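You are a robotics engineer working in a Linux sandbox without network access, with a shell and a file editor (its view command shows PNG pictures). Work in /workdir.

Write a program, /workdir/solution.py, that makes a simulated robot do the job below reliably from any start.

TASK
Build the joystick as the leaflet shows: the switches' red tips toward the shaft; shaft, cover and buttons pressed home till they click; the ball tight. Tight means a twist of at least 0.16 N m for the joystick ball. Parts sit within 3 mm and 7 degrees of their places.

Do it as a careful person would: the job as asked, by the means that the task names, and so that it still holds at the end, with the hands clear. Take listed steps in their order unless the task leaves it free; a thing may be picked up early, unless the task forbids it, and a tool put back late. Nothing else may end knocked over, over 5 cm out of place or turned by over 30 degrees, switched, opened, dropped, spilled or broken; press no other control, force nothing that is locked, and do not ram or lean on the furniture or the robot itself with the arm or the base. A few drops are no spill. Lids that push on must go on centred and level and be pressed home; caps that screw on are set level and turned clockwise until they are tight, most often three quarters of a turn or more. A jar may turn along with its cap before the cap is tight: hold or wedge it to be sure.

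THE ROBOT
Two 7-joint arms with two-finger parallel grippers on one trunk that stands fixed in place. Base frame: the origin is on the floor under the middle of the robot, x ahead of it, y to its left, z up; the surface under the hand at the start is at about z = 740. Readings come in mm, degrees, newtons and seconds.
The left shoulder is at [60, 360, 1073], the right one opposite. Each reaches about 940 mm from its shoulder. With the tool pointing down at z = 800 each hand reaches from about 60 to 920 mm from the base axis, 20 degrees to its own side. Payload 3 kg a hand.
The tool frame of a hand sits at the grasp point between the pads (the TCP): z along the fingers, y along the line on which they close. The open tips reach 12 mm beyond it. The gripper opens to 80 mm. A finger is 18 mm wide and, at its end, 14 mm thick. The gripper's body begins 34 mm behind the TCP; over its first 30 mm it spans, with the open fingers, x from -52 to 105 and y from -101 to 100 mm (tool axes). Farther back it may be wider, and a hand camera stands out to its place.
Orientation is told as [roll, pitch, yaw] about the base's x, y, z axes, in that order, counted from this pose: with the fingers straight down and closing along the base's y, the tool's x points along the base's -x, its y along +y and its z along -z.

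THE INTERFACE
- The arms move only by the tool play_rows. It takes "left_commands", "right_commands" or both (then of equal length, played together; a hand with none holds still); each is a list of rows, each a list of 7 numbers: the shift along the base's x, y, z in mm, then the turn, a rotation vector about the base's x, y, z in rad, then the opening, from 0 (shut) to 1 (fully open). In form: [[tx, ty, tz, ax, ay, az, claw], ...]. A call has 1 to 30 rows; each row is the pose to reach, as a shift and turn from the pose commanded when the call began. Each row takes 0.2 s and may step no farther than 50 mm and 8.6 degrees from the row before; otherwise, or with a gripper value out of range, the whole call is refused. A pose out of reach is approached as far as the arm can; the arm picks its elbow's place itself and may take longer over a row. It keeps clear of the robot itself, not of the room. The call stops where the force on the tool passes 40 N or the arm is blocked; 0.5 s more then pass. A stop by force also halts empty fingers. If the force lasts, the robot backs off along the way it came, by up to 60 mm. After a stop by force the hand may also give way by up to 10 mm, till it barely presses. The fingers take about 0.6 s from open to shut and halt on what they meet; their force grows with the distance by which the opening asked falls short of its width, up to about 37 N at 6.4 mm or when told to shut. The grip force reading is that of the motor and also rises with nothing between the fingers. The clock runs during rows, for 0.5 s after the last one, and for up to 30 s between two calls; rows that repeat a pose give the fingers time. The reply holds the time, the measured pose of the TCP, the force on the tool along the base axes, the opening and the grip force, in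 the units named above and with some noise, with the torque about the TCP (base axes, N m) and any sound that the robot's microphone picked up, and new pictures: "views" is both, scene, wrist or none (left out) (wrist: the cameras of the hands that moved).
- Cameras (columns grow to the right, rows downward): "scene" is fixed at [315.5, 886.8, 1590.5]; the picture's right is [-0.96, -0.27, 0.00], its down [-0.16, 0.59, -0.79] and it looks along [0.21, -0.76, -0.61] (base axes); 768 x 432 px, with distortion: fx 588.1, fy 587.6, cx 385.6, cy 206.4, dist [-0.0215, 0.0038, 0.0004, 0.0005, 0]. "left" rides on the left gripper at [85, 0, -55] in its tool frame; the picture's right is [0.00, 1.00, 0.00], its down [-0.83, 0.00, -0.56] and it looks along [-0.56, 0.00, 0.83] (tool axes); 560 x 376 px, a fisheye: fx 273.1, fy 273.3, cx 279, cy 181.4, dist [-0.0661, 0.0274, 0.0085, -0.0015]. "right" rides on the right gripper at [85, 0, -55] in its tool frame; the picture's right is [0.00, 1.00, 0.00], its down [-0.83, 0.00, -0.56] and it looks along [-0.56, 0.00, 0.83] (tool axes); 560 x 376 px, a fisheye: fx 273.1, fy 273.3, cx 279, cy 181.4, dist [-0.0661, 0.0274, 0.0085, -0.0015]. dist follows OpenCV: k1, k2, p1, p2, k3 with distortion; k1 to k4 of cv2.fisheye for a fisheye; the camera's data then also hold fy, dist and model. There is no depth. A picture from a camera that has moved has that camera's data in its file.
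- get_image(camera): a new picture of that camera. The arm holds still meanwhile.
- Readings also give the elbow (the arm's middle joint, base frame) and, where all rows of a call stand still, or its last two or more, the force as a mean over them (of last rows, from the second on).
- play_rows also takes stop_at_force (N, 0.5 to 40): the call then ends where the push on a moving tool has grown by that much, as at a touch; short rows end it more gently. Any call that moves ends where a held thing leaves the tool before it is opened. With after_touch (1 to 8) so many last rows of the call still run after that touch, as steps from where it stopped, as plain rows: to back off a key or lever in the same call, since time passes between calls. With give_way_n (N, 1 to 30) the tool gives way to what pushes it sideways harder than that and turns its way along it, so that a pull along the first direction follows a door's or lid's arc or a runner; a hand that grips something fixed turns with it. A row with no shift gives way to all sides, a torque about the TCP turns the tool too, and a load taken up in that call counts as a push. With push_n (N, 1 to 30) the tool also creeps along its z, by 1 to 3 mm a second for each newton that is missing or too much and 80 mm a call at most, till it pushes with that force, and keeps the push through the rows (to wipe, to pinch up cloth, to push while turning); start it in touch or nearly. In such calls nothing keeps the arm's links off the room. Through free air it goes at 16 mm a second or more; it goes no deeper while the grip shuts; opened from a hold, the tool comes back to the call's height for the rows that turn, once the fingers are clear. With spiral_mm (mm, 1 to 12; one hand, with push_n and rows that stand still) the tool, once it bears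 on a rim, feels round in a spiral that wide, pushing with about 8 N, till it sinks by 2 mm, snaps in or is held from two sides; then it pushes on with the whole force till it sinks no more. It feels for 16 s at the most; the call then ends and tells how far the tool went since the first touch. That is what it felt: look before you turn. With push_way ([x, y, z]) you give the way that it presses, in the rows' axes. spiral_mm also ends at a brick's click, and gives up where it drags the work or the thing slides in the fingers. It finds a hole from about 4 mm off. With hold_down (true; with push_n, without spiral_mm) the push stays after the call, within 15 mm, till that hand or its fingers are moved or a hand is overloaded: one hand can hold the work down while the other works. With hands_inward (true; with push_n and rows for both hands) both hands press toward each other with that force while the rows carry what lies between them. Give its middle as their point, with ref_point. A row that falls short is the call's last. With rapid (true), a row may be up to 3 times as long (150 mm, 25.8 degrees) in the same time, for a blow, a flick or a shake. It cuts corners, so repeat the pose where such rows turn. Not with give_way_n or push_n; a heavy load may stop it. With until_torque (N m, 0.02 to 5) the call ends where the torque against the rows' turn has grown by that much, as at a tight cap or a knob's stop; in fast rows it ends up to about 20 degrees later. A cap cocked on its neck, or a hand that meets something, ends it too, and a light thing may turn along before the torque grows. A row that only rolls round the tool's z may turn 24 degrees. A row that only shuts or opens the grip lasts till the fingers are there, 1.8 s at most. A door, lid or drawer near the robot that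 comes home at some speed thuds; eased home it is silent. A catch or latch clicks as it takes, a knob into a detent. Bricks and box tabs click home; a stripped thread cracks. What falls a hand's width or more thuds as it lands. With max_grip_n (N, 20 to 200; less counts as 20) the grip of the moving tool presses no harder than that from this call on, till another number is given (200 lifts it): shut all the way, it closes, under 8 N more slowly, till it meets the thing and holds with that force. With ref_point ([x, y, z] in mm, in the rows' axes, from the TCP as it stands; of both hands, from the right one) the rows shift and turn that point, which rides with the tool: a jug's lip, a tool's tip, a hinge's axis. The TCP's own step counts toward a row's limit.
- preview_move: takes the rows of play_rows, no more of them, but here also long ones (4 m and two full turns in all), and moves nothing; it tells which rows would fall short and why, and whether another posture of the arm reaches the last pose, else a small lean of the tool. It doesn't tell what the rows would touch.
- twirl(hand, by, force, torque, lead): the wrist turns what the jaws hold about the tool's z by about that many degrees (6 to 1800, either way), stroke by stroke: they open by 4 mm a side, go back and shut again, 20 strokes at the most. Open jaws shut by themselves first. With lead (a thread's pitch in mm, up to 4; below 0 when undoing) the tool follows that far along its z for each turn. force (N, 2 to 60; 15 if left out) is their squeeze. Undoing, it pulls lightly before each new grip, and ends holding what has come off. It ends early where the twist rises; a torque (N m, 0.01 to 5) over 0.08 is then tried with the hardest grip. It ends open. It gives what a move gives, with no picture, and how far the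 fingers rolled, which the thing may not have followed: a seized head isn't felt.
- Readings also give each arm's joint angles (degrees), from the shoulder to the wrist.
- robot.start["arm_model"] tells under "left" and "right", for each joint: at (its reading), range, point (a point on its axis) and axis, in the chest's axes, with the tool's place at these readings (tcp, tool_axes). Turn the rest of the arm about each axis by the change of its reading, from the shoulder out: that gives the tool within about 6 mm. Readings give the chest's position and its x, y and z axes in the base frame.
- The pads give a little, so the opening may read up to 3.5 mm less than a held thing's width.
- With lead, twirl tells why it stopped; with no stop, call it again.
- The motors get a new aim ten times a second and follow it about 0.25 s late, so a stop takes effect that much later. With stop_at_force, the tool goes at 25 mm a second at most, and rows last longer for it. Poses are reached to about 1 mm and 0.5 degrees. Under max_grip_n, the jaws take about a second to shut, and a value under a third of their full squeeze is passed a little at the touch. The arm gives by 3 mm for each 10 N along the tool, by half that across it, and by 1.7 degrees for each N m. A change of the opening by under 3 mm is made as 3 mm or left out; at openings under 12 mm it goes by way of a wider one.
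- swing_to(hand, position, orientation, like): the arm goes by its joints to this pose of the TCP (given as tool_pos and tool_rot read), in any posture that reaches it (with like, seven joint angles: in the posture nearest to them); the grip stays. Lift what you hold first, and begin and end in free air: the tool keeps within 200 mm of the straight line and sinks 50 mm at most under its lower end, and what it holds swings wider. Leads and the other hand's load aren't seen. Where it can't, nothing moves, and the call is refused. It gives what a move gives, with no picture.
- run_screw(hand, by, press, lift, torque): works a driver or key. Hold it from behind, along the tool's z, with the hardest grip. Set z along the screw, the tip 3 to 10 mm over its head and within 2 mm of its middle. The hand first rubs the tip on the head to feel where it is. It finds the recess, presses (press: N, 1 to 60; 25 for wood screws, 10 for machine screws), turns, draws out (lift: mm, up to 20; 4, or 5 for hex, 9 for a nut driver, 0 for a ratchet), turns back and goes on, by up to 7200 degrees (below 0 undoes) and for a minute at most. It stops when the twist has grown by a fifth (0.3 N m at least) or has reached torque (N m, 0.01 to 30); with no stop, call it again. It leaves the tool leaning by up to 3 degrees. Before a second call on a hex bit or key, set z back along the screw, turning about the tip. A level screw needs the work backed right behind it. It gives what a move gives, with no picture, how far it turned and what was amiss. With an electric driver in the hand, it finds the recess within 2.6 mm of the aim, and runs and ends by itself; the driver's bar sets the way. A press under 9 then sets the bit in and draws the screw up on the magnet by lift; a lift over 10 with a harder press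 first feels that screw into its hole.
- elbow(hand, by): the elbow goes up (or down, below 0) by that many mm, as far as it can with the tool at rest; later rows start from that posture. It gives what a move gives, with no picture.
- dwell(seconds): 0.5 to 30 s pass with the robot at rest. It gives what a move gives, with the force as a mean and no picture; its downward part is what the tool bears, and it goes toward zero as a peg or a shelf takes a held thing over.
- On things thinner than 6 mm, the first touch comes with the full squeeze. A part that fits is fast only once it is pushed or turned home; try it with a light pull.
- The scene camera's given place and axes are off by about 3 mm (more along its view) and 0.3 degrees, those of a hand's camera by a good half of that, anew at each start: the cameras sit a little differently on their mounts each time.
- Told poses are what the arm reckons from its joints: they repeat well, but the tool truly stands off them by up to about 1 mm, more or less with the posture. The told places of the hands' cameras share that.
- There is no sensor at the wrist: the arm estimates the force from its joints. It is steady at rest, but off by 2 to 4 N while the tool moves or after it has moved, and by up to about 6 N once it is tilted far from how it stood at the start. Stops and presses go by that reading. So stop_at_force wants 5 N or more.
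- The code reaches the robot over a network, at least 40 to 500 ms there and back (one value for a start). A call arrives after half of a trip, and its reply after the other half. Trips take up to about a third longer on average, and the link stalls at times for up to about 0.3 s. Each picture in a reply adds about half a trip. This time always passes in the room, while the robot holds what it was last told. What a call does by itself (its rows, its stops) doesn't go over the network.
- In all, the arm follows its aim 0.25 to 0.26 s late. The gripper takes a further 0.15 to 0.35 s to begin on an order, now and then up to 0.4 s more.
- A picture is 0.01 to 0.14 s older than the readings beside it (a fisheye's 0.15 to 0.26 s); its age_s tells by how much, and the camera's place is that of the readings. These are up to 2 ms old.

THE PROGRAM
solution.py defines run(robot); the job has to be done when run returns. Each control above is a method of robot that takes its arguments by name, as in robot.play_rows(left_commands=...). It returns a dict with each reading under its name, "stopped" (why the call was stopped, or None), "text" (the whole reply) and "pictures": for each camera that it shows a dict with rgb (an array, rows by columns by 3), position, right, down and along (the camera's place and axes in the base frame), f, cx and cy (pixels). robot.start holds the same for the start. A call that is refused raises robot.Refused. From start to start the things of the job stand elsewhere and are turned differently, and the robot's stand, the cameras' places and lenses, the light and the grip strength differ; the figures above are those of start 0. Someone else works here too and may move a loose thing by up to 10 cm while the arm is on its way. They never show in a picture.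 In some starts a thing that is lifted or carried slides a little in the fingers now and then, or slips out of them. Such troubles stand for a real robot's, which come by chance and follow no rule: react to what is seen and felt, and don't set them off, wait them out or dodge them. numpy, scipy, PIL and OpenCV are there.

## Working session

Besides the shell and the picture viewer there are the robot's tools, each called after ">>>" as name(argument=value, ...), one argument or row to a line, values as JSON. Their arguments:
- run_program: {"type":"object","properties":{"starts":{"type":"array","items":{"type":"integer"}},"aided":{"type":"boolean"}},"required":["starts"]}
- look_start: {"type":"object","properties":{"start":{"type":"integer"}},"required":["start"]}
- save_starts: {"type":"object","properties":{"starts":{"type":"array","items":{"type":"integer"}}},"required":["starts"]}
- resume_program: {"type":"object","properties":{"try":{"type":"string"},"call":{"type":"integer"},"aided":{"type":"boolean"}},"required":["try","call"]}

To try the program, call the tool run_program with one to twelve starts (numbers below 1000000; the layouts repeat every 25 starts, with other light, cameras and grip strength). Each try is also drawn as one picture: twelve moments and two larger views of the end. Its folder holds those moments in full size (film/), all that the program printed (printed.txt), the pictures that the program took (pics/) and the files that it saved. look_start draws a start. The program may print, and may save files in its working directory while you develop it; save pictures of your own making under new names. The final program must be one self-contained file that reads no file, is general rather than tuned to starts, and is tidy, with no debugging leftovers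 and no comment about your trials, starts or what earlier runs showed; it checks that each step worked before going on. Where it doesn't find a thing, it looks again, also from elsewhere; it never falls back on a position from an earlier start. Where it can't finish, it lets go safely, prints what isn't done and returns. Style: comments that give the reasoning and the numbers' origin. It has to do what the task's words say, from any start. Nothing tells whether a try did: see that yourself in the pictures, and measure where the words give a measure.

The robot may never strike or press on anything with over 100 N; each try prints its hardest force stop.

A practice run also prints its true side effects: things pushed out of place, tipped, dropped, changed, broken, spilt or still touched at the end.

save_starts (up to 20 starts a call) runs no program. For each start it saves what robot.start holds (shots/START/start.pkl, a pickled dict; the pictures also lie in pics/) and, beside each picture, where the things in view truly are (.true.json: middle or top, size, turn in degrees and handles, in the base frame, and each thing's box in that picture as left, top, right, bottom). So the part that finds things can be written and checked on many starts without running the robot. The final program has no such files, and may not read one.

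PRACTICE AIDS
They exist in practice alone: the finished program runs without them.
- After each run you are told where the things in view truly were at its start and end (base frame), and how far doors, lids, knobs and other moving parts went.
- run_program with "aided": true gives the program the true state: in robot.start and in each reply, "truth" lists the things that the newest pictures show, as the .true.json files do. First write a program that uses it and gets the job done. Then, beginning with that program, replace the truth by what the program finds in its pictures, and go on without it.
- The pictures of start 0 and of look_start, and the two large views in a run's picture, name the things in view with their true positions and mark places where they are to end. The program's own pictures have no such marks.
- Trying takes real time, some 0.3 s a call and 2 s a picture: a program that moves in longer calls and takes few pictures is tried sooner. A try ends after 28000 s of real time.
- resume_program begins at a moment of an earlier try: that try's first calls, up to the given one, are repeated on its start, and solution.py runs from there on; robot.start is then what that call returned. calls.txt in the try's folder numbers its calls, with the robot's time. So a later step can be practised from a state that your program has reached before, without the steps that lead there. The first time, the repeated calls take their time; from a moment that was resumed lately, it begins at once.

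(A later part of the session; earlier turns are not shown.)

View /tmp/m_041_start115.png

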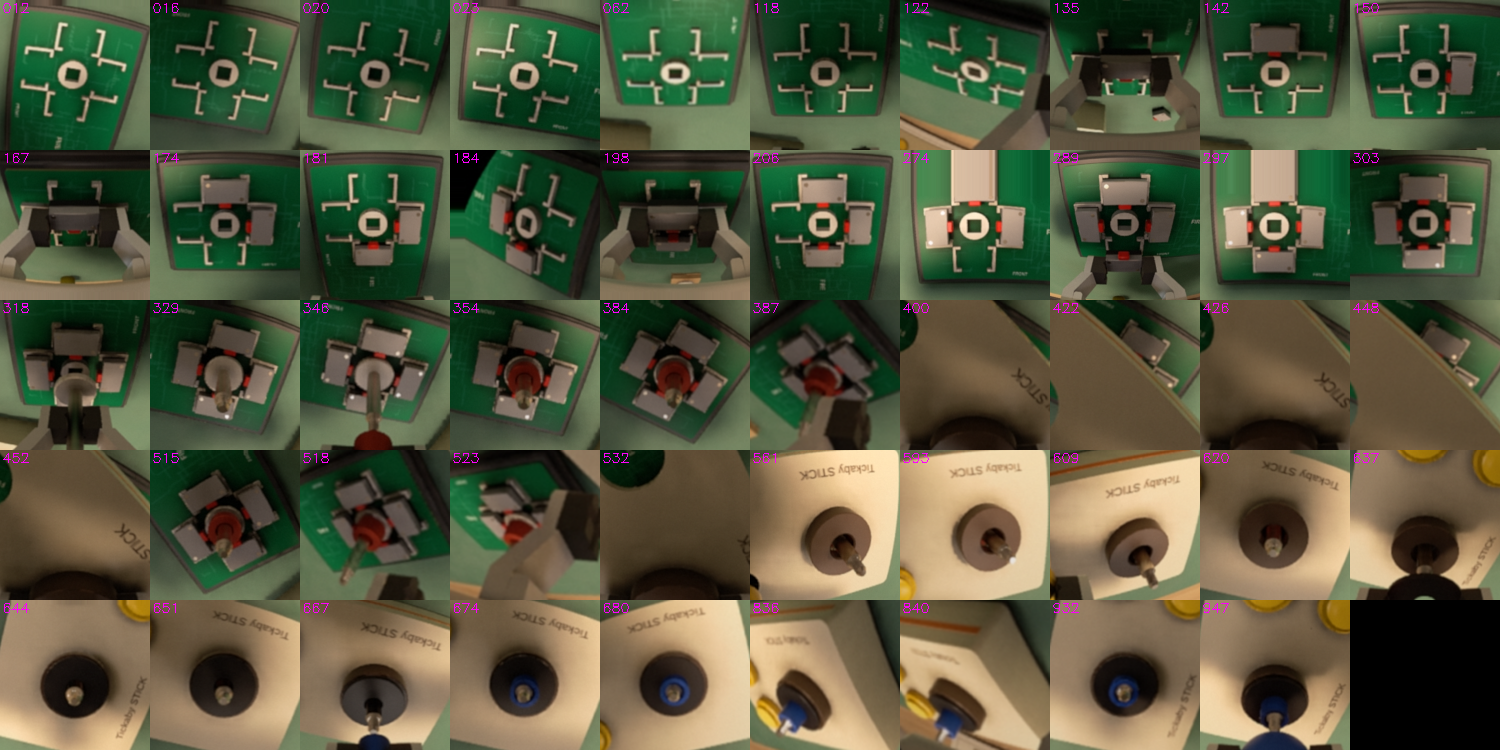

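View /tmp/m_3.png

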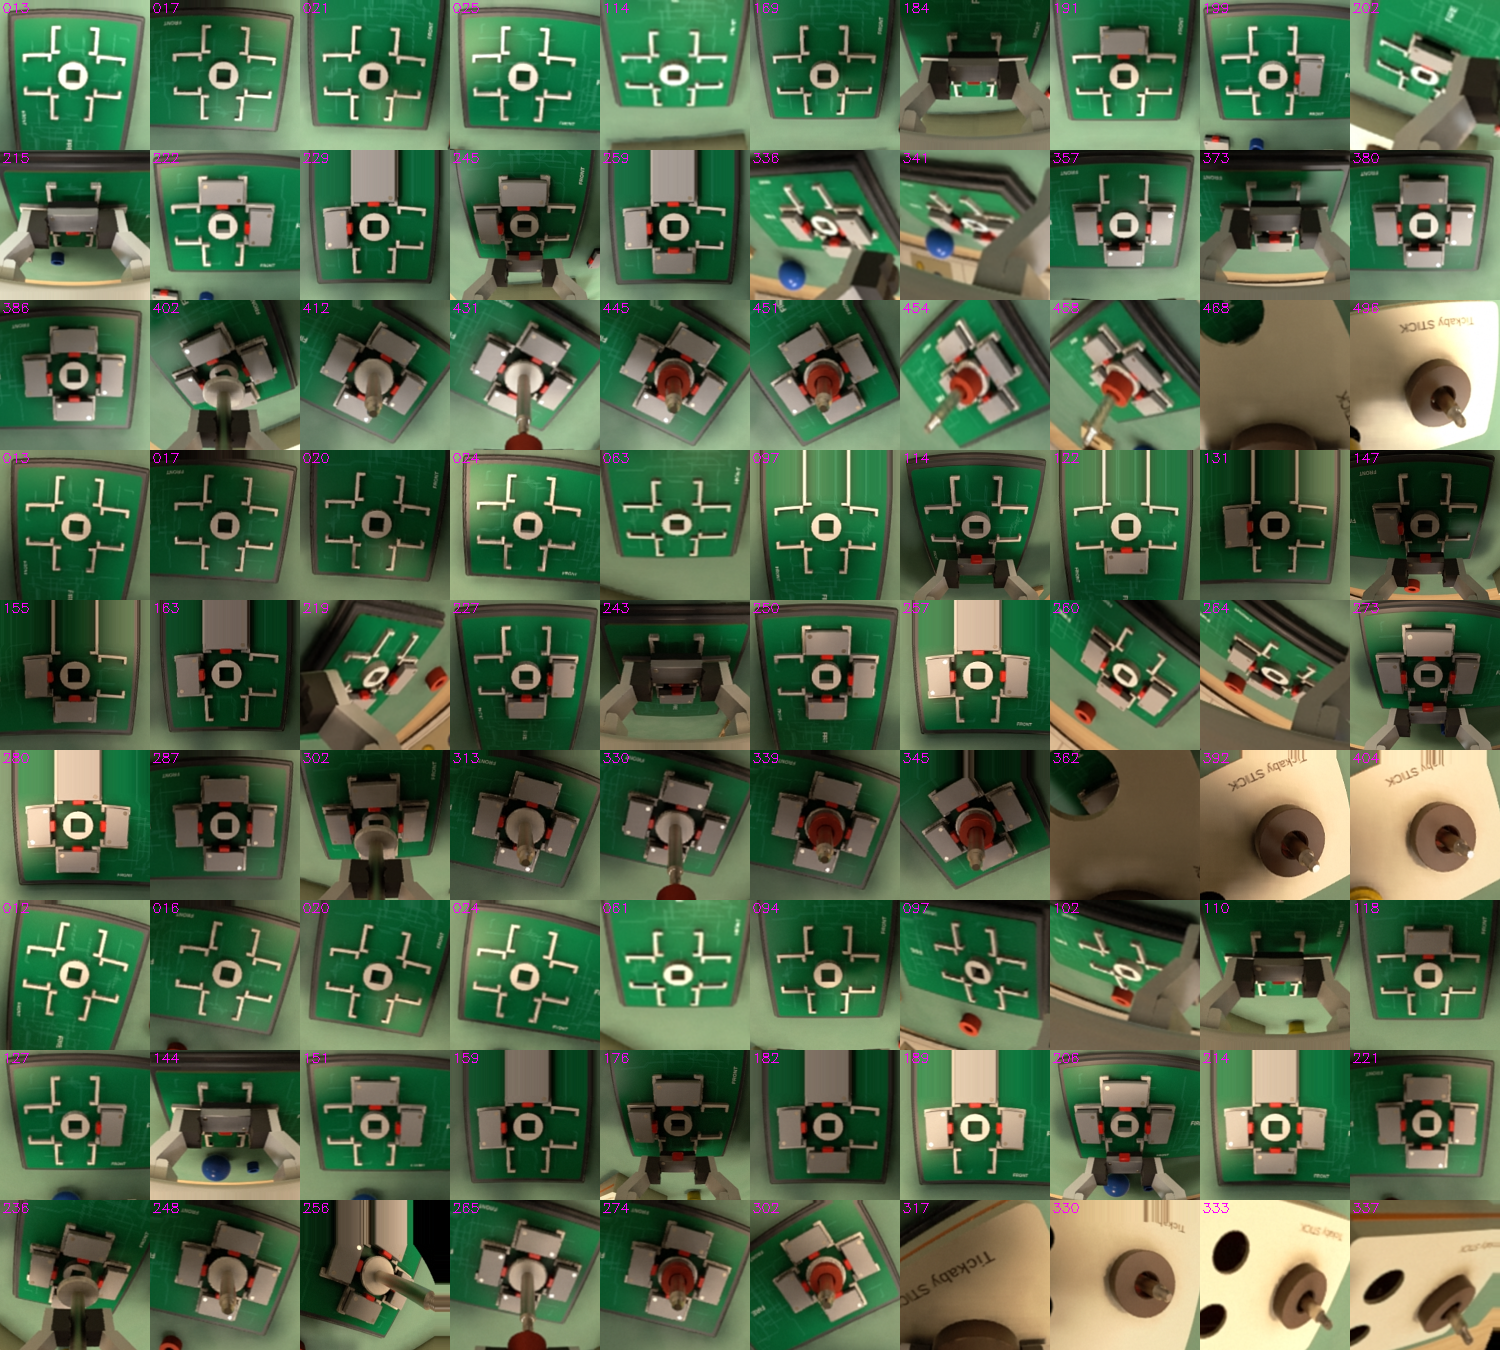

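```bash
cd /workdir; sed -n 260,720p solution.py
```

```text
        if self.sphere:
            r, z, tone = self.sphere
            w, sink = unit(eye - Z * z), r / np.linalg.norm(eye - Z * z)
            u = unit(np.cross(w, (0.6, 0.8, 0.01)))
            a = np.linspace(0, 2 * np.pi, 48, endpoint=False)[:, None]
            across = u * np.cos(a) + np.cross(w, u) * np.sin(a)
            out = across * np.sqrt(1 - sink ** 2) + w * sink
            rows.append(np.c_[out * r + Z * z, np.cross(w, across), out, np.tile(tone, (48, 1))])
            rows = np.vstack(rows)
        else:
            rows = np.vstack(rows)
            start = rows[:, :3] + 0.3 * rows[:, 6:9] * (1, 1, 0) + 0.3 * unit(eye - rows[:, :3])
            rows = rows[~np.any([s.hides(start, eye, -0.3) for s in self.solids], 0)]
        return rows[:, :3], rows[:, 3:6], rows[:, 6:9], rows[:, 9:12]


# The base's frame is under its socket, with x toward the buttons' end.
BOARD_Z, BRACKET_Z, SOCKET_Z, SOCKET_OFFSET = 15.0, 18.6, 20.8, 24.5
POCKET_R = 27.15  # from the socket to the middle of a switch's pocket


def bracket_edges():
    """The side walls of the four pockets: white on the green board."""
    rows = []
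    for quarter, side, (z, face) in product(range(4), (-1, 1), ((BRACKET_Z, Z), (BOARD_Z, -Z))):
        Q = turn(Z, 90 * quarter) @ np.diag([1, side, 1])
        for a, b, out in (((18.9, 14.25), (35.4, 14.25), -Y), ((19.5, 16.6), (37.7, 16.6), Y),
                          ((37.7, 10.5), (37.7, 16.6), X)):
            rows.append(line(Q @ (*a, z), Q @ (*b, z), Q @ out, face, WHITE, trim=1))
    return rows


BASE = Kind('base', [box(76, 53, 0, BOARD_Z, x=SOCKET_OFFSET), drum(10.8, BOARD_Z, SOCKET_Z)],
            [*bracket_edges(), rim(10.8, SOCKET_Z, WHITE), rim(10.8, BOARD_Z, WHITE, face=-1),
             frame(5.2, 5.2, SOCKET_Z, WHITE, wall=-1, trim=1),
             frame(69.4, 45.3, BOARD_Z, GREEN, True, x=SOCKET_OFFSET, trim=6)],
            spot=((54, 0, BOARD_Z), 44, (-1, 1, 0), 0.3), marks=[('board', dots(20, BOARD_Z, 65))],
            symmetry=360)
# The red tip is on the switch's +y side.
SWITCH = Kind('switch', [box(14, 7.9, 0, 10.3), box(4, 1.7, 3, 8, y=9.6)],
              [frame(14, 7.9, 10.3, ANY, True), frame(4, 1.7, 8, RED, y=9.6, trim=0.8)],
              spot=((0, 0, 10.3), 9, (0, -1, 1), 0.07),
              marks=[('steel', dots(5, 10.3)), ('red', dots(0.4, 7.7, y=9.8))],
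              symmetry=360, count=4)
# From below: square foot, flange, rod, thread. The flange's underside is the origin.
SHAFT = Kind('shaft', [box(5, 5, -6.5, 0), drum(14, 0, 3.3), drum(4.5, 3.3, 49), drum(3, 49, 58)],
             [rim(14, 3.3, ANY, True)],
             flanks=[(4.5, 16, 48, ANY), (3, 51, 58, ANY)],
             spot=((0, 0, 3.3), 13, (0, -1, 1), 0.08), marks=[('grey', dots(10, 3.3))])
BUSH = Kind('bush', [drum(10.85, 0, 13.5)], ring_edges(10.85, 4.8, 13.5, RED),
            flanks=[(10.85, 0, 13.5, RED)], spot=((0, 0, 11), 11, (1, -1, 0), 0.3),
            marks=[('red', dots(8, 13.5))])
# The cover's frame is under its collar, with x toward the buttons' holes.
COVER_Z, COLLAR_Z, HOLES = 36.3, 47.0, ((66, 21), (66, -21))
COVER = Kind('cover', [box(76.2, 53.2, 0, COVER_Z, x=SOCKET_OFFSET), drum(20.8, COVER_Z, COLLAR_Z)],
             [frame(76.2, 53.2, COVER_Z, ANY, True, x=SOCKET_OFFSET, trim=8),
              rim(20.8, COLLAR_Z, DARK), rim(20.8, COVER_Z, DARK, face=-1),
              rim(8.2, COLLAR_Z, ANY, True, wall=-1),
              *[rim(12, COVER_Z, ANY, True, x, y, wall=-1) for x, y in HOLES]],
             spot=((0, 0, 44), 21, (-0.5, -0.5, 0), 0.3),
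             marks=[('cream', dots(36, COVER_Z)), ('cream', dots(20, COVER_Z, 66, 21))],
             symmetry=360)
BUTTON = Kind('button', [drum(11.6, 0, 18.5), drum(14.6, 18.5, 24), drum(11.4, 24, 27.5)],
              [rim(14.6, 24, YELLOW, True), rim(11.6, 0, YELLOW, face=-1)],
              flanks=[(11.6, 0, 16, YELLOW), (14.6, 18.5, 24, YELLOW)],
              spot=((0, 0, 22), 15, (0, 1, -1), 0.2), marks=[('yellow', dots(8, 27.5))], count=2)
WASHER = Kind('washer', [drum(18.95, 0, 3)], ring_edges(18.95, 5.05, 3, DARK),
              spot=((0, 0, 3), 19, (-0.5, -0.5, 0), 0.3), marks=[('black', dots(13, 3))])
SLEEVE = Kind('sleeve', [drum(7.9, 0, 12.3)], ring_edges(7.9, 5.1, 12.3, BLUE),
              flanks=[(7.9, 0, 12.3, BLUE)], spot=((0, 0, 10), 8, (-1, 0, 1), 0.25),
              marks=[('blue', dots(6.5, 12.3))])
BALL = Kind('ball', [drum(17.3, 10, 21), drum(15, 4, 27), drum(9, 0, 32.7)], [],
            sphere=(17.2, 15.5, BLUE),
            spot=((0, 0, 15.5), 18, (-1, 0, 1), 0.4), marks=[('blue', dots(9, 33))])
# The wooden block holds the shaft in a pedestal at its origin and the washer on a ridge.
BLOCK_Z, RIDGE_X = 11.0, 63.0
BLOCK = Kind('block', [box(22, 22, 0, BLOCK_Z), box(32, 21, 0, 3, x=53),
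                       box(9, 20, 3, BLOCK_Z, x=RIDGE_X)],
             [frame(22, 22, BLOCK_Z, ANY, True, trim=5),
              *[line((25, 21 * s, 3), (84, 21 * s, 3), s * Y, Z, ANY, True) for s in (-1, 1)],
              line((84, -21, 3), (84, 21, 3), X, Z, ANY, True)],
             spot=((RIDGE_X, 0, BLOCK_Z + 3), 19, (-0.5, -0.5, 0), 0.3),
             marks=[('wood', dots(18.5, BLOCK_Z)), ('black', dots(13, BLOCK_Z + 3, RIDGE_X))],
             symmetry=360)


@dataclass(eq=False)
class Thing:
    kind: Kind
    pose: Pose
    score: float = 1.0  # the share of its edges that the pictures bear out
    seated: bool = False

    @property
    def middle(self):
        return self.pose @ self.kind.middle

    @property
    def fallen(self):
        """Up to 35 degrees of tilt, a part can be taken as if it stood. A ball's tilt is no
        matter to the fingers, so the hand may as well stay upright."""
        return self.pose.tilt > {BALL: 3, COVER: 180}.get(self.kind, 35)

    @property
    def top(self):
        return (self.pose @ self.kind.skin)[:, 2].max()


# -------------------------------------------------------------------------------- seeing

LENS_CIRCLE = 270  # px from the picture's middle; the fisheye's corners are black
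EDGE_CONTRAST = 0.018  # least change per px, as a share of the brightness, that is an edge

# Edges as found in a view: their places, by how many px each moves per mm, how many px off and
# how clearly it was found, and the share of them that is in view.
Edges = namedtuple('Edges', 'points gain miss clear share')


def shade(rgb):
    """log(R/G), log(B/G) and log(G); the 8 keeps the grain of dark pixels from counting."""
    return np.log(rgb + 8) @ np.float32([[1, 0, 0], [-1, -1, 1], [0, 1, 0]])


def sample(image, uv, how=cv2.INTER_LINEAR):
    return cv2.remap(image, uv.astype(np.float32), None, how, borderMode=cv2.BORDER_REPLICATE)


class View:
    """One picture of a hand camera, with what hides things in it."""

    def __init__(self, picture, mount, tool, opening, held=None):
        self.rgb = picture['rgb'].astype(np.float32)
        # Blur mixes light, not grey values: undoing much of the gamma keeps edges in their place.
        self.light = 128 * (self.rgb / 128) ** 1.5
        u, _, vt = np.linalg.svd(np.array([picture[k] for k in ('right', 'down', 'along')]).T)
        self.told = Pose(u @ vt, picture['position'])
        self.pose = self.told @ mount
        self.focal = np.array([picture['f'], picture['fy']])
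        self.centre = np.array([picture['cx'], picture['cy']])
        self.dist = picture['dist']
        self.tool = tool
        self.hand = hand_solids(opening)[:7]
        self.held = [Thing(held.kind, tool @ held.pose)] if held else []
        # The mat is the one large thing of a dull green: green exceeds red by a tenth or so.
        shades = shade(self.rgb[::4, ::4].reshape(-1, 3))
        mat = shades[(shades[:, 0] > -0.35) & (shades[:, 0] < -0.02) & (shades[:, 1] < -0.1)]
        self.mat = np.median(mat, 0) if len(mat) > 200 else np.array([-0.14, -0.28, 4.8])

    def stretch(self, angle):
        return 1 + angle ** 2 * np.polyval(self.dist[::-1], angle ** 2)

    def pixels(self, points):
        q = (points - self.pose.p) @ self.pose.R
        r = np.hypot(q[..., 0], q[..., 1]) + 1e-9
        angle = np.minimum(np.arctan2(r, q[..., 2]), 1.4)
        return q[..., :2] * (angle * self.stretch(angle) / r)[..., None] * self.focal + self.centre

    def colours(self, points):
        uv = self.pixels(points)
        return sample(self.rgb, uv) if uv.ndim == 3 else sample(self.rgb, uv[None])[0]

    def has_colour(self, rgb, *names):
        shades = shade(rgb) - self.mat
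        return np.any([np.all((shades > low) & (shades < high), axis=-1)
                       for low, high in (np.array(COLOURS[name]).T for name in names)], 0)

    def shows(self, points, others=()):
        """Which points are in the picture, and behind neither the hand nor one of `others`."""
        uv = self.pixels(points)
        seen = ((np.linalg.norm(uv - self.centre, axis=1) < LENS_CIRCLE)
                & np.all((uv > 4) & (uv < np.array(self.rgb.shape[1::-1]) - 5), axis=1))
        for pose, solids, grow in [(self.tool, self.hand, 1.5),
                                   *[(t.pose, t.kind.solids, 0.4) for t in others]]:
            start, eye = pose.inverse @ points[seen], pose.inverse @ self.pose.p
            seen[seen] = ~np.any([s.hides(start, eye, grow) for s in solids], 0)
        return seen

    def outline(self, kind, pose):
        """A part's edges: their places, pixels, outward normals in the picture, and tones."""
        points, along, out, tones = kind.outline(pose.inverse @ self.pose.p)
        points = pose @ points
        uv = self.pixels(points)
        normal = unit(self.pixels(points + 0.1 * along @ pose.R.T) - uv)[:, ::-1] * (1, -1)
        outward = self.pixels(points + 0.1 * out @ pose.R.T) - uv
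        return points, uv, normal * np.sign(np.sum(normal * outward, 1))[:, None], tones

    def measure(self, kind, pose, reach, others=()):
        """Looks for each of a part's edges within `reach` px of where the pose puts it."""
        points, uv, normal, tones = self.outline(kind, pose)
        seen = self.shows(points, [*others, *(t for t in self.held if t.kind is not kind)])
        if not seen.any():
            return Edges(np.zeros((0, 3)), np.zeros((0, 3)), np.zeros(0), np.zeros(0), 0.0)
        points, uv, normal, tones = points[seen], uv[seen], normal[seen], tones[seen]
        steps = np.arange(-reach - 2, reach + 2.01, 0.25)
        across = uv[:, None] + steps[:, None] * normal[:, None]
        along = normal[:, None, ::-1] * (1, -1)
        profile = np.mean([sample(self.light, across + k * along, cv2.INTER_CUBIC)
                           for k in (-0.7, 0, 0.7)], 0)
        slope = 4 * ndimage.gaussian_filter1d(profile, 2, axis=1, order=1)
        strength = edge_strength(-slope, tones[:, None]) / (profile.mean((1, 2))[:, None] + 30)
        # Of two edges of like strength, the one nearer to where the model has it wins.
        peak = np.argmax((strength * (1 - 0.3 * abs(steps) / reach))[:, 8:-8], axis=1) + 8
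        rows = np.arange(len(peak))
        peak += np.sign(strength[rows, peak + 1] - strength[rows, peak - 1]).astype(int) * (
            strength[rows, peak] < np.maximum(strength[rows, peak - 1], strength[rows, peak + 1]))
        before, top, after = (strength[rows, peak + k] for k in (-1, 0, 1))
        miss = steps[peak] + 0.125 * np.clip(
            (before - after) / np.minimum(before - 2 * top + after, -1e-9), -2, 2)
        clear = (top >= np.maximum(before, after)) * np.clip(top / EDGE_CONTRAST - 1, 0, 1)
        gain = np.stack([np.sum((self.pixels(points + 0.1 * axis) - uv) * normal, 1) * 10
                         for axis in (X, Y, Z)], axis=1)
        return Edges(points, gain, miss, clear, seen.mean())


def edge_strength(change, tones):
    """How much of a change in colour, outside to inside, speaks for an edge of these tones."""
    return np.where(tones.any(-1), np.einsum('...k,...k', change, tones.astype(np.float32)),
                    np.sqrt(np.einsum('...k,...k', change, change) / 3))


def robust_step(rows, miss, clear, reach, spread, offset):
    """A Gauss-Newton step that discounts stray edges. `spread` is how far each unknown may lie
    from its first guess (0: it is known), and `offset` how far it has gone already."""
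    free = spread > 0
    rows, prior = rows[:, free], 1 / spread[free] ** 2
    step = np.zeros(free.sum())
    for _ in range(4):
        # Neighbouring samples of an edge share their errors, so each counts as good to 1 px.
        weight = clear / (1 + ((miss - rows @ step) / (0.3 * reach)) ** 2)
        step = np.linalg.solve(rows.T * weight @ rows + np.diag(prior),
                               rows.T @ (weight * miss) - prior * offset[free])
    full = np.zeros(len(spread))
    full[free] = step
    return full


def fit(views, kind, pose, shift=(8, 8, 0), twist=(0, 0, 10), reaches=(4, 3, 2, 1.5), others=(),
        axes=np.eye(3)):
    """Moves a part's model onto its edges in the views, by about `shift` along `axes` and
    `twist` about them at the most. Returns the part with its score."""
    spread = np.r_[shift, np.radians(twist)]
    offset = np.zeros(6)
    for reach in reaches:
        found = [view.measure(kind, pose, reach, others) for view in views]
        points, gain, miss, clear = map(np.concatenate, list(zip(*found))[:4])
        if len(points) < 8 or max(edges.share for edges in found) < 0.25:
            return Thing(kind, pose, 0.0)
        middle = pose @ kind.middle
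        rows = np.c_[gain @ axes, np.cross(points - middle, gain) @ axes]
        step = robust_step(rows, miss, clear, reach, spread, offset)
        offset += step
        pose = pose.stepped(np.r_[axes @ step[:3], axes @ step[3:]], middle)
    return Thing(kind, pose, np.mean(clear * (abs(miss - rows @ step) < 1)))


def colour_match(views, thing, others=()):
    """1 if the part has its colours at three quarters of its marks or more, else less."""
    match = 1.0
    for name, points in thing.kind.marks:
        points = thing.pose @ points
        hits = np.concatenate([view.has_colour(view.colours(points), name)
                               [view.shows(points, [thing, *others])] for view in views])
        # A mark that is out of sight counts for a little less than one that is borne out.
        match = min(match, hits.mean() / 0.75 if len(hits) else 0.9)
    return match


def calibrate(views, base):
    """Finds how the camera truly sits on its mount. A fault of the mount turns along with the
    hand and the base does not, so views of the base from several sides tell them apart. That
    leaves out the height, which is why the base's height has to be known."""
    spread = np.r_[5, 5, 0, 0, 0, 0.1, 2, 2, 2, np.radians([0.25] * 3)]
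    mount, offset = Pose(), np.zeros(12)
    for reach in (6, 5, 4, 3, 2, 1.5, 1.5):
        rows, misses, clears = [], [], []
        for view in views:
            view.pose = view.told @ mount
            points, gain, miss, clear = view.measure(BASE, base, reach)[:4]
            rows.append(np.c_[gain, np.cross(points - base.p, gain), -gain @ view.pose.R,
                              -np.cross(points - view.pose.p, gain) @ view.pose.R])
            misses.append(miss)
            clears.append(clear)
        step = robust_step(np.vstack(rows), np.concatenate(misses), np.concatenate(clears),
                           reach, spread, offset)
        offset += step
        base = base.stepped(step[:6], base.p)
        mount = mount @ Pose().stepped(step[6:], np.zeros(3))
    for view in views:
        view.pose = view.told @ mount
    return mount, base


def search(view, kind, pose, pivot, span):
    """The best of a coarse grid of turns about the vertical through `pivot` and of shifts of up
    to `span`: a start from which the fit finds its way."""
    px_per_mm = view.focal[0] / np.linalg.norm(pivot - view.pose.p)
    blur = 2.5  # px to either side of an edge at which its colours are compared
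    grid = np.arange(-span, span + 0.1, span / np.ceil(span * px_per_mm / blur))
    shifts = np.array([(x, y, 0) for x in grid for y in grid])
    reach = kind.radius + apart(kind.middle, kind.spot[0])
    turns = np.arange(0, kind.symmetry or 1, min(12, np.degrees(2 * blur / px_per_mm / reach)))
    best = (-np.inf, pose)
    for angle in turns:
        turned = pose.turned(Z, angle, pivot)
        points, uv, normal, tones = view.outline(kind, turned)
        uv = uv + (view.pixels(pivot + shifts) - view.pixels(pivot))[:, None]
        inside, outside = (sample(view.rgb, uv + side * blur * normal) for side in (-1, 1))
        contrast = edge_strength(inside - outside, tones) / (inside[..., 1] + outside[..., 1] + 60)
        merit = np.clip(contrast * 10, -0.5, 1).mean(1)
        if merit.max() > best[0]:
            best = (merit.max(), turned + shifts[merit.argmax()])
    return best[1]


class TopView:
    """A view redrawn as a map of a level plane."""
    CELL = 2.0

    def __init__(self, view, z, xs, ys, others=()):
        self.view = view
        self.points = np.stack([*np.meshgrid(xs, ys, indexing='ij'),
                                np.full((len(xs), len(ys)), z)], axis=-1)
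        self.rgb = view.colours(self.points)
        coarse = self.points[::2, ::2]
        seen = view.shows(coarse.reshape(-1, 3), others).reshape(coarse.shape[:2])
        self.seen = np.kron(ndimage.binary_erosion(seen), np.ones((2, 2), bool))[:len(xs), :len(ys)]

    def spots(self, radius, mix, least):
        """Places where a disc stands out from the ring round it, the clearest first."""
        cells = radius / self.CELL
        r = np.hypot(*np.ogrid[-int(1.5 * cells + 1):int(1.5 * cells + 1) + 1,
                               -int(1.5 * cells + 1):int(1.5 * cells + 1) + 1])
        tone, seen = np.log(self.rgb + 8) @ np.float32(mix), self.seen.astype(np.float32)
        means, known = [], self.seen
        for patch in (r < 0.9 * cells, (r > 1.15 * cells) & (r < 1.5 * cells + 1)):
            patch = np.float32(patch / patch.sum())
            share = cv2.filter2D(seen, -1, patch, borderType=cv2.BORDER_CONSTANT)
            means.append(cv2.filter2D(tone * seen, -1, patch, borderType=cv2.BORDER_CONSTANT)
                         / (share + 1e-6))
            known = known & (share > 0.6)
        merit = (means[0] - means[1]) * known
        peaks = (merit > least) & (merit == ndimage.maximum_filter(merit, int(2 * cells) | 1))
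        return self.points[peaks][np.argsort(-merit[peaks])]


# ------------------------------------------------------------------------------- finding

LOOSE_KINDS = (COVER, BLOCK, SHAFT, WASHER, BALL, BUTTON, BUSH, SLEEVE, SWITCH)
SURE = 0.45  # the score from which a part counts as found
LIKELY = 0.7 * SURE  # enough where the part is expected, but partly hidden or in shade
FAINT = 0.45 * SURE  # enough in a patch of its colours on the mat: it may rock, or lie wedged


def best_first(things):
    return sorted(things, key=lambda thing: -thing.score)


def top_view(view, z):
    """A level plane as far as the camera looks down on it at more than about 35 degrees."""
    size = 1.3 * (view.pose.p[2] - z)
    middle = view.pose.p + 0.3 * size * view.pose.R[:, 2]
    return TopView(view, z, *(c + np.arange(-size, size, TopView.CELL) for c in middle[:2]))


def rest_heights(kind, table):
    """A part stands on the table. The shaft and the washer come on the block, though."""
    return [table - kind.skin[:, 2].min()] + [table + BLOCK_Z] * (kind in (SHAFT, WASHER))


def refit(views, thing, lift=0.0, reaches=(4, 3, 2, 1.5), others=()):
    """Fits a part that rests where it is: it may have shifted and turned. Rounded edges seem
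    up to `lift` off their height; the fit allows for that, but the part keeps its height."""
    fallen = thing.fallen and thing.kind is not BALL
    seen = fit(views, STRAYS[thing.kind].model if fallen else thing.kind, thing.pose, (8, 8, lift),
               (0, 0, 10 * bool(thing.kind.symmetry or fallen)), reaches, others)
    R = Rotation.from_matrix(seen.pose.R).as_matrix()
    return Thing(thing.kind, Pose(R, (*seen.pose.p[:2], thing.pose.p[2])), seen.score)


def vouch(views, guess, reaches):
    """Fits a guess, and scores it by its colours as well as by its edges."""
    thing = refit(views, guess, reaches=reaches)
    thing.score *= colour_match(views, thing)
    return thing


def could_be(view, guess, pivot):
    """A quick test that spares the search: each of the part's colours shows near `pivot`."""
    for name, points in guess.kind.marks:
        size = np.linalg.norm(guess.pose @ points - pivot, axis=1).max() + 4
        x, y = np.meshgrid(*[np.linspace(-size, size, 25)] * 2)
        near = view.colours(pivot + np.stack([x, y, 0 * x], -1))
        if view.has_colour(near, name).sum() < 3:
            return False
    return True


def notice(view, kinds, table):
    """Everything in one view that looks like a part of these kinds."""
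    top, found = top_view(view, table + 12), []
    for kind in kinds:
        spot, radius, mix, least = kind.spot
        for place in top.spots(radius, mix, least):
            for z in rest_heights(kind, table):
                ray = place - view.pose.p
                pivot = view.pose.p + ray * (z + spot[2] - view.pose.p[2]) / ray[2]
                guess = Thing(kind, Pose(p=pivot - spot))
                if not could_be(view, guess, pivot):
                    continue
                start = search(view, kind, guess.pose, pivot, 3 + radius / 4)
                # A switch's outline is nearly the same both ways round; its tip's colour decides.
                for angle in (0, 180) if kind is SWITCH else (0,):
                    guess.pose = start.turned(Z, angle, pivot)
                    found.append(vouch([view], guess, (3, 2, 1.5)))
    return [thing for thing in found if thing.score > SURE]


def identify(views, kinds, table):
    """The parts that hold up in all the views, the likeliest first. Printed pictures of parts,
    as on the leaflet, don't: they are not at the height of the table, so they seem to wander."""
    things = []
    for guess in best_first(thing for view in views for thing in notice(view, kinds, table)):
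        if not any(t.kind is guess.kind and np.linalg.norm(t.middle - guess.middle) < 4
                   and abs(wrap(t.pose.yaw - guess.pose.yaw)) < 20 for t in things):
            things.append(vouch(views, guess, (3, 2, 2)))
    return best_first(thing for thing in things if thing.score > LIKELY)


def choose(candidates, present):
    """The likeliest of the candidates: as many of each kind as the kit has, and none where
    something else is. The shaft and the washer stand on the block, so they may overlap it."""
    chosen = list(present)
    for thing in candidates:
        rivals = [other for other in chosen
                  if {thing.kind, other.kind} not in ({BLOCK, SHAFT}, {BLOCK, WASHER})]
        if (thing.score > SURE and sum(t.kind is thing.kind for t in chosen) < thing.kind.count
                and not any(overlap(thing, other) for other in rivals)):
            chosen.append(thing)
    return chosen


def overlap(a, b):
    """Whether the middle of one part lies over or under the other."""
    return any(solid.hides(two.pose.inverse @ (one.middle - 200 * Z)[None],
                           two.pose.inverse @ (one.middle + 200 * Z), 2)[0]
               for one, two in ((a, b), (b, a)) for solid in two.kind.solids)


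# -------------------------------------------------------------------- finding a dropped part

def corners(half_x, half_y, z0, z1):
    """The four upright edges of a box."""
    return np.vstack([line((s * half_x, t * half_y, z0), (s * half_x, t * half_y, z1),
                           s * X, t * Y, ANY, True, 0.8) for s in (-1, 1) for t in (-1, 1)])


def all_round(kind, edges=(), flanks=(), marks=()):
    """A part's model with more edges, flanks and marks."""
    return replace(kind, edges=[kind.edges, *edges], flanks=[*kind.flanks, *flanks],
                   marks=[*kind.marks, *marks])
```

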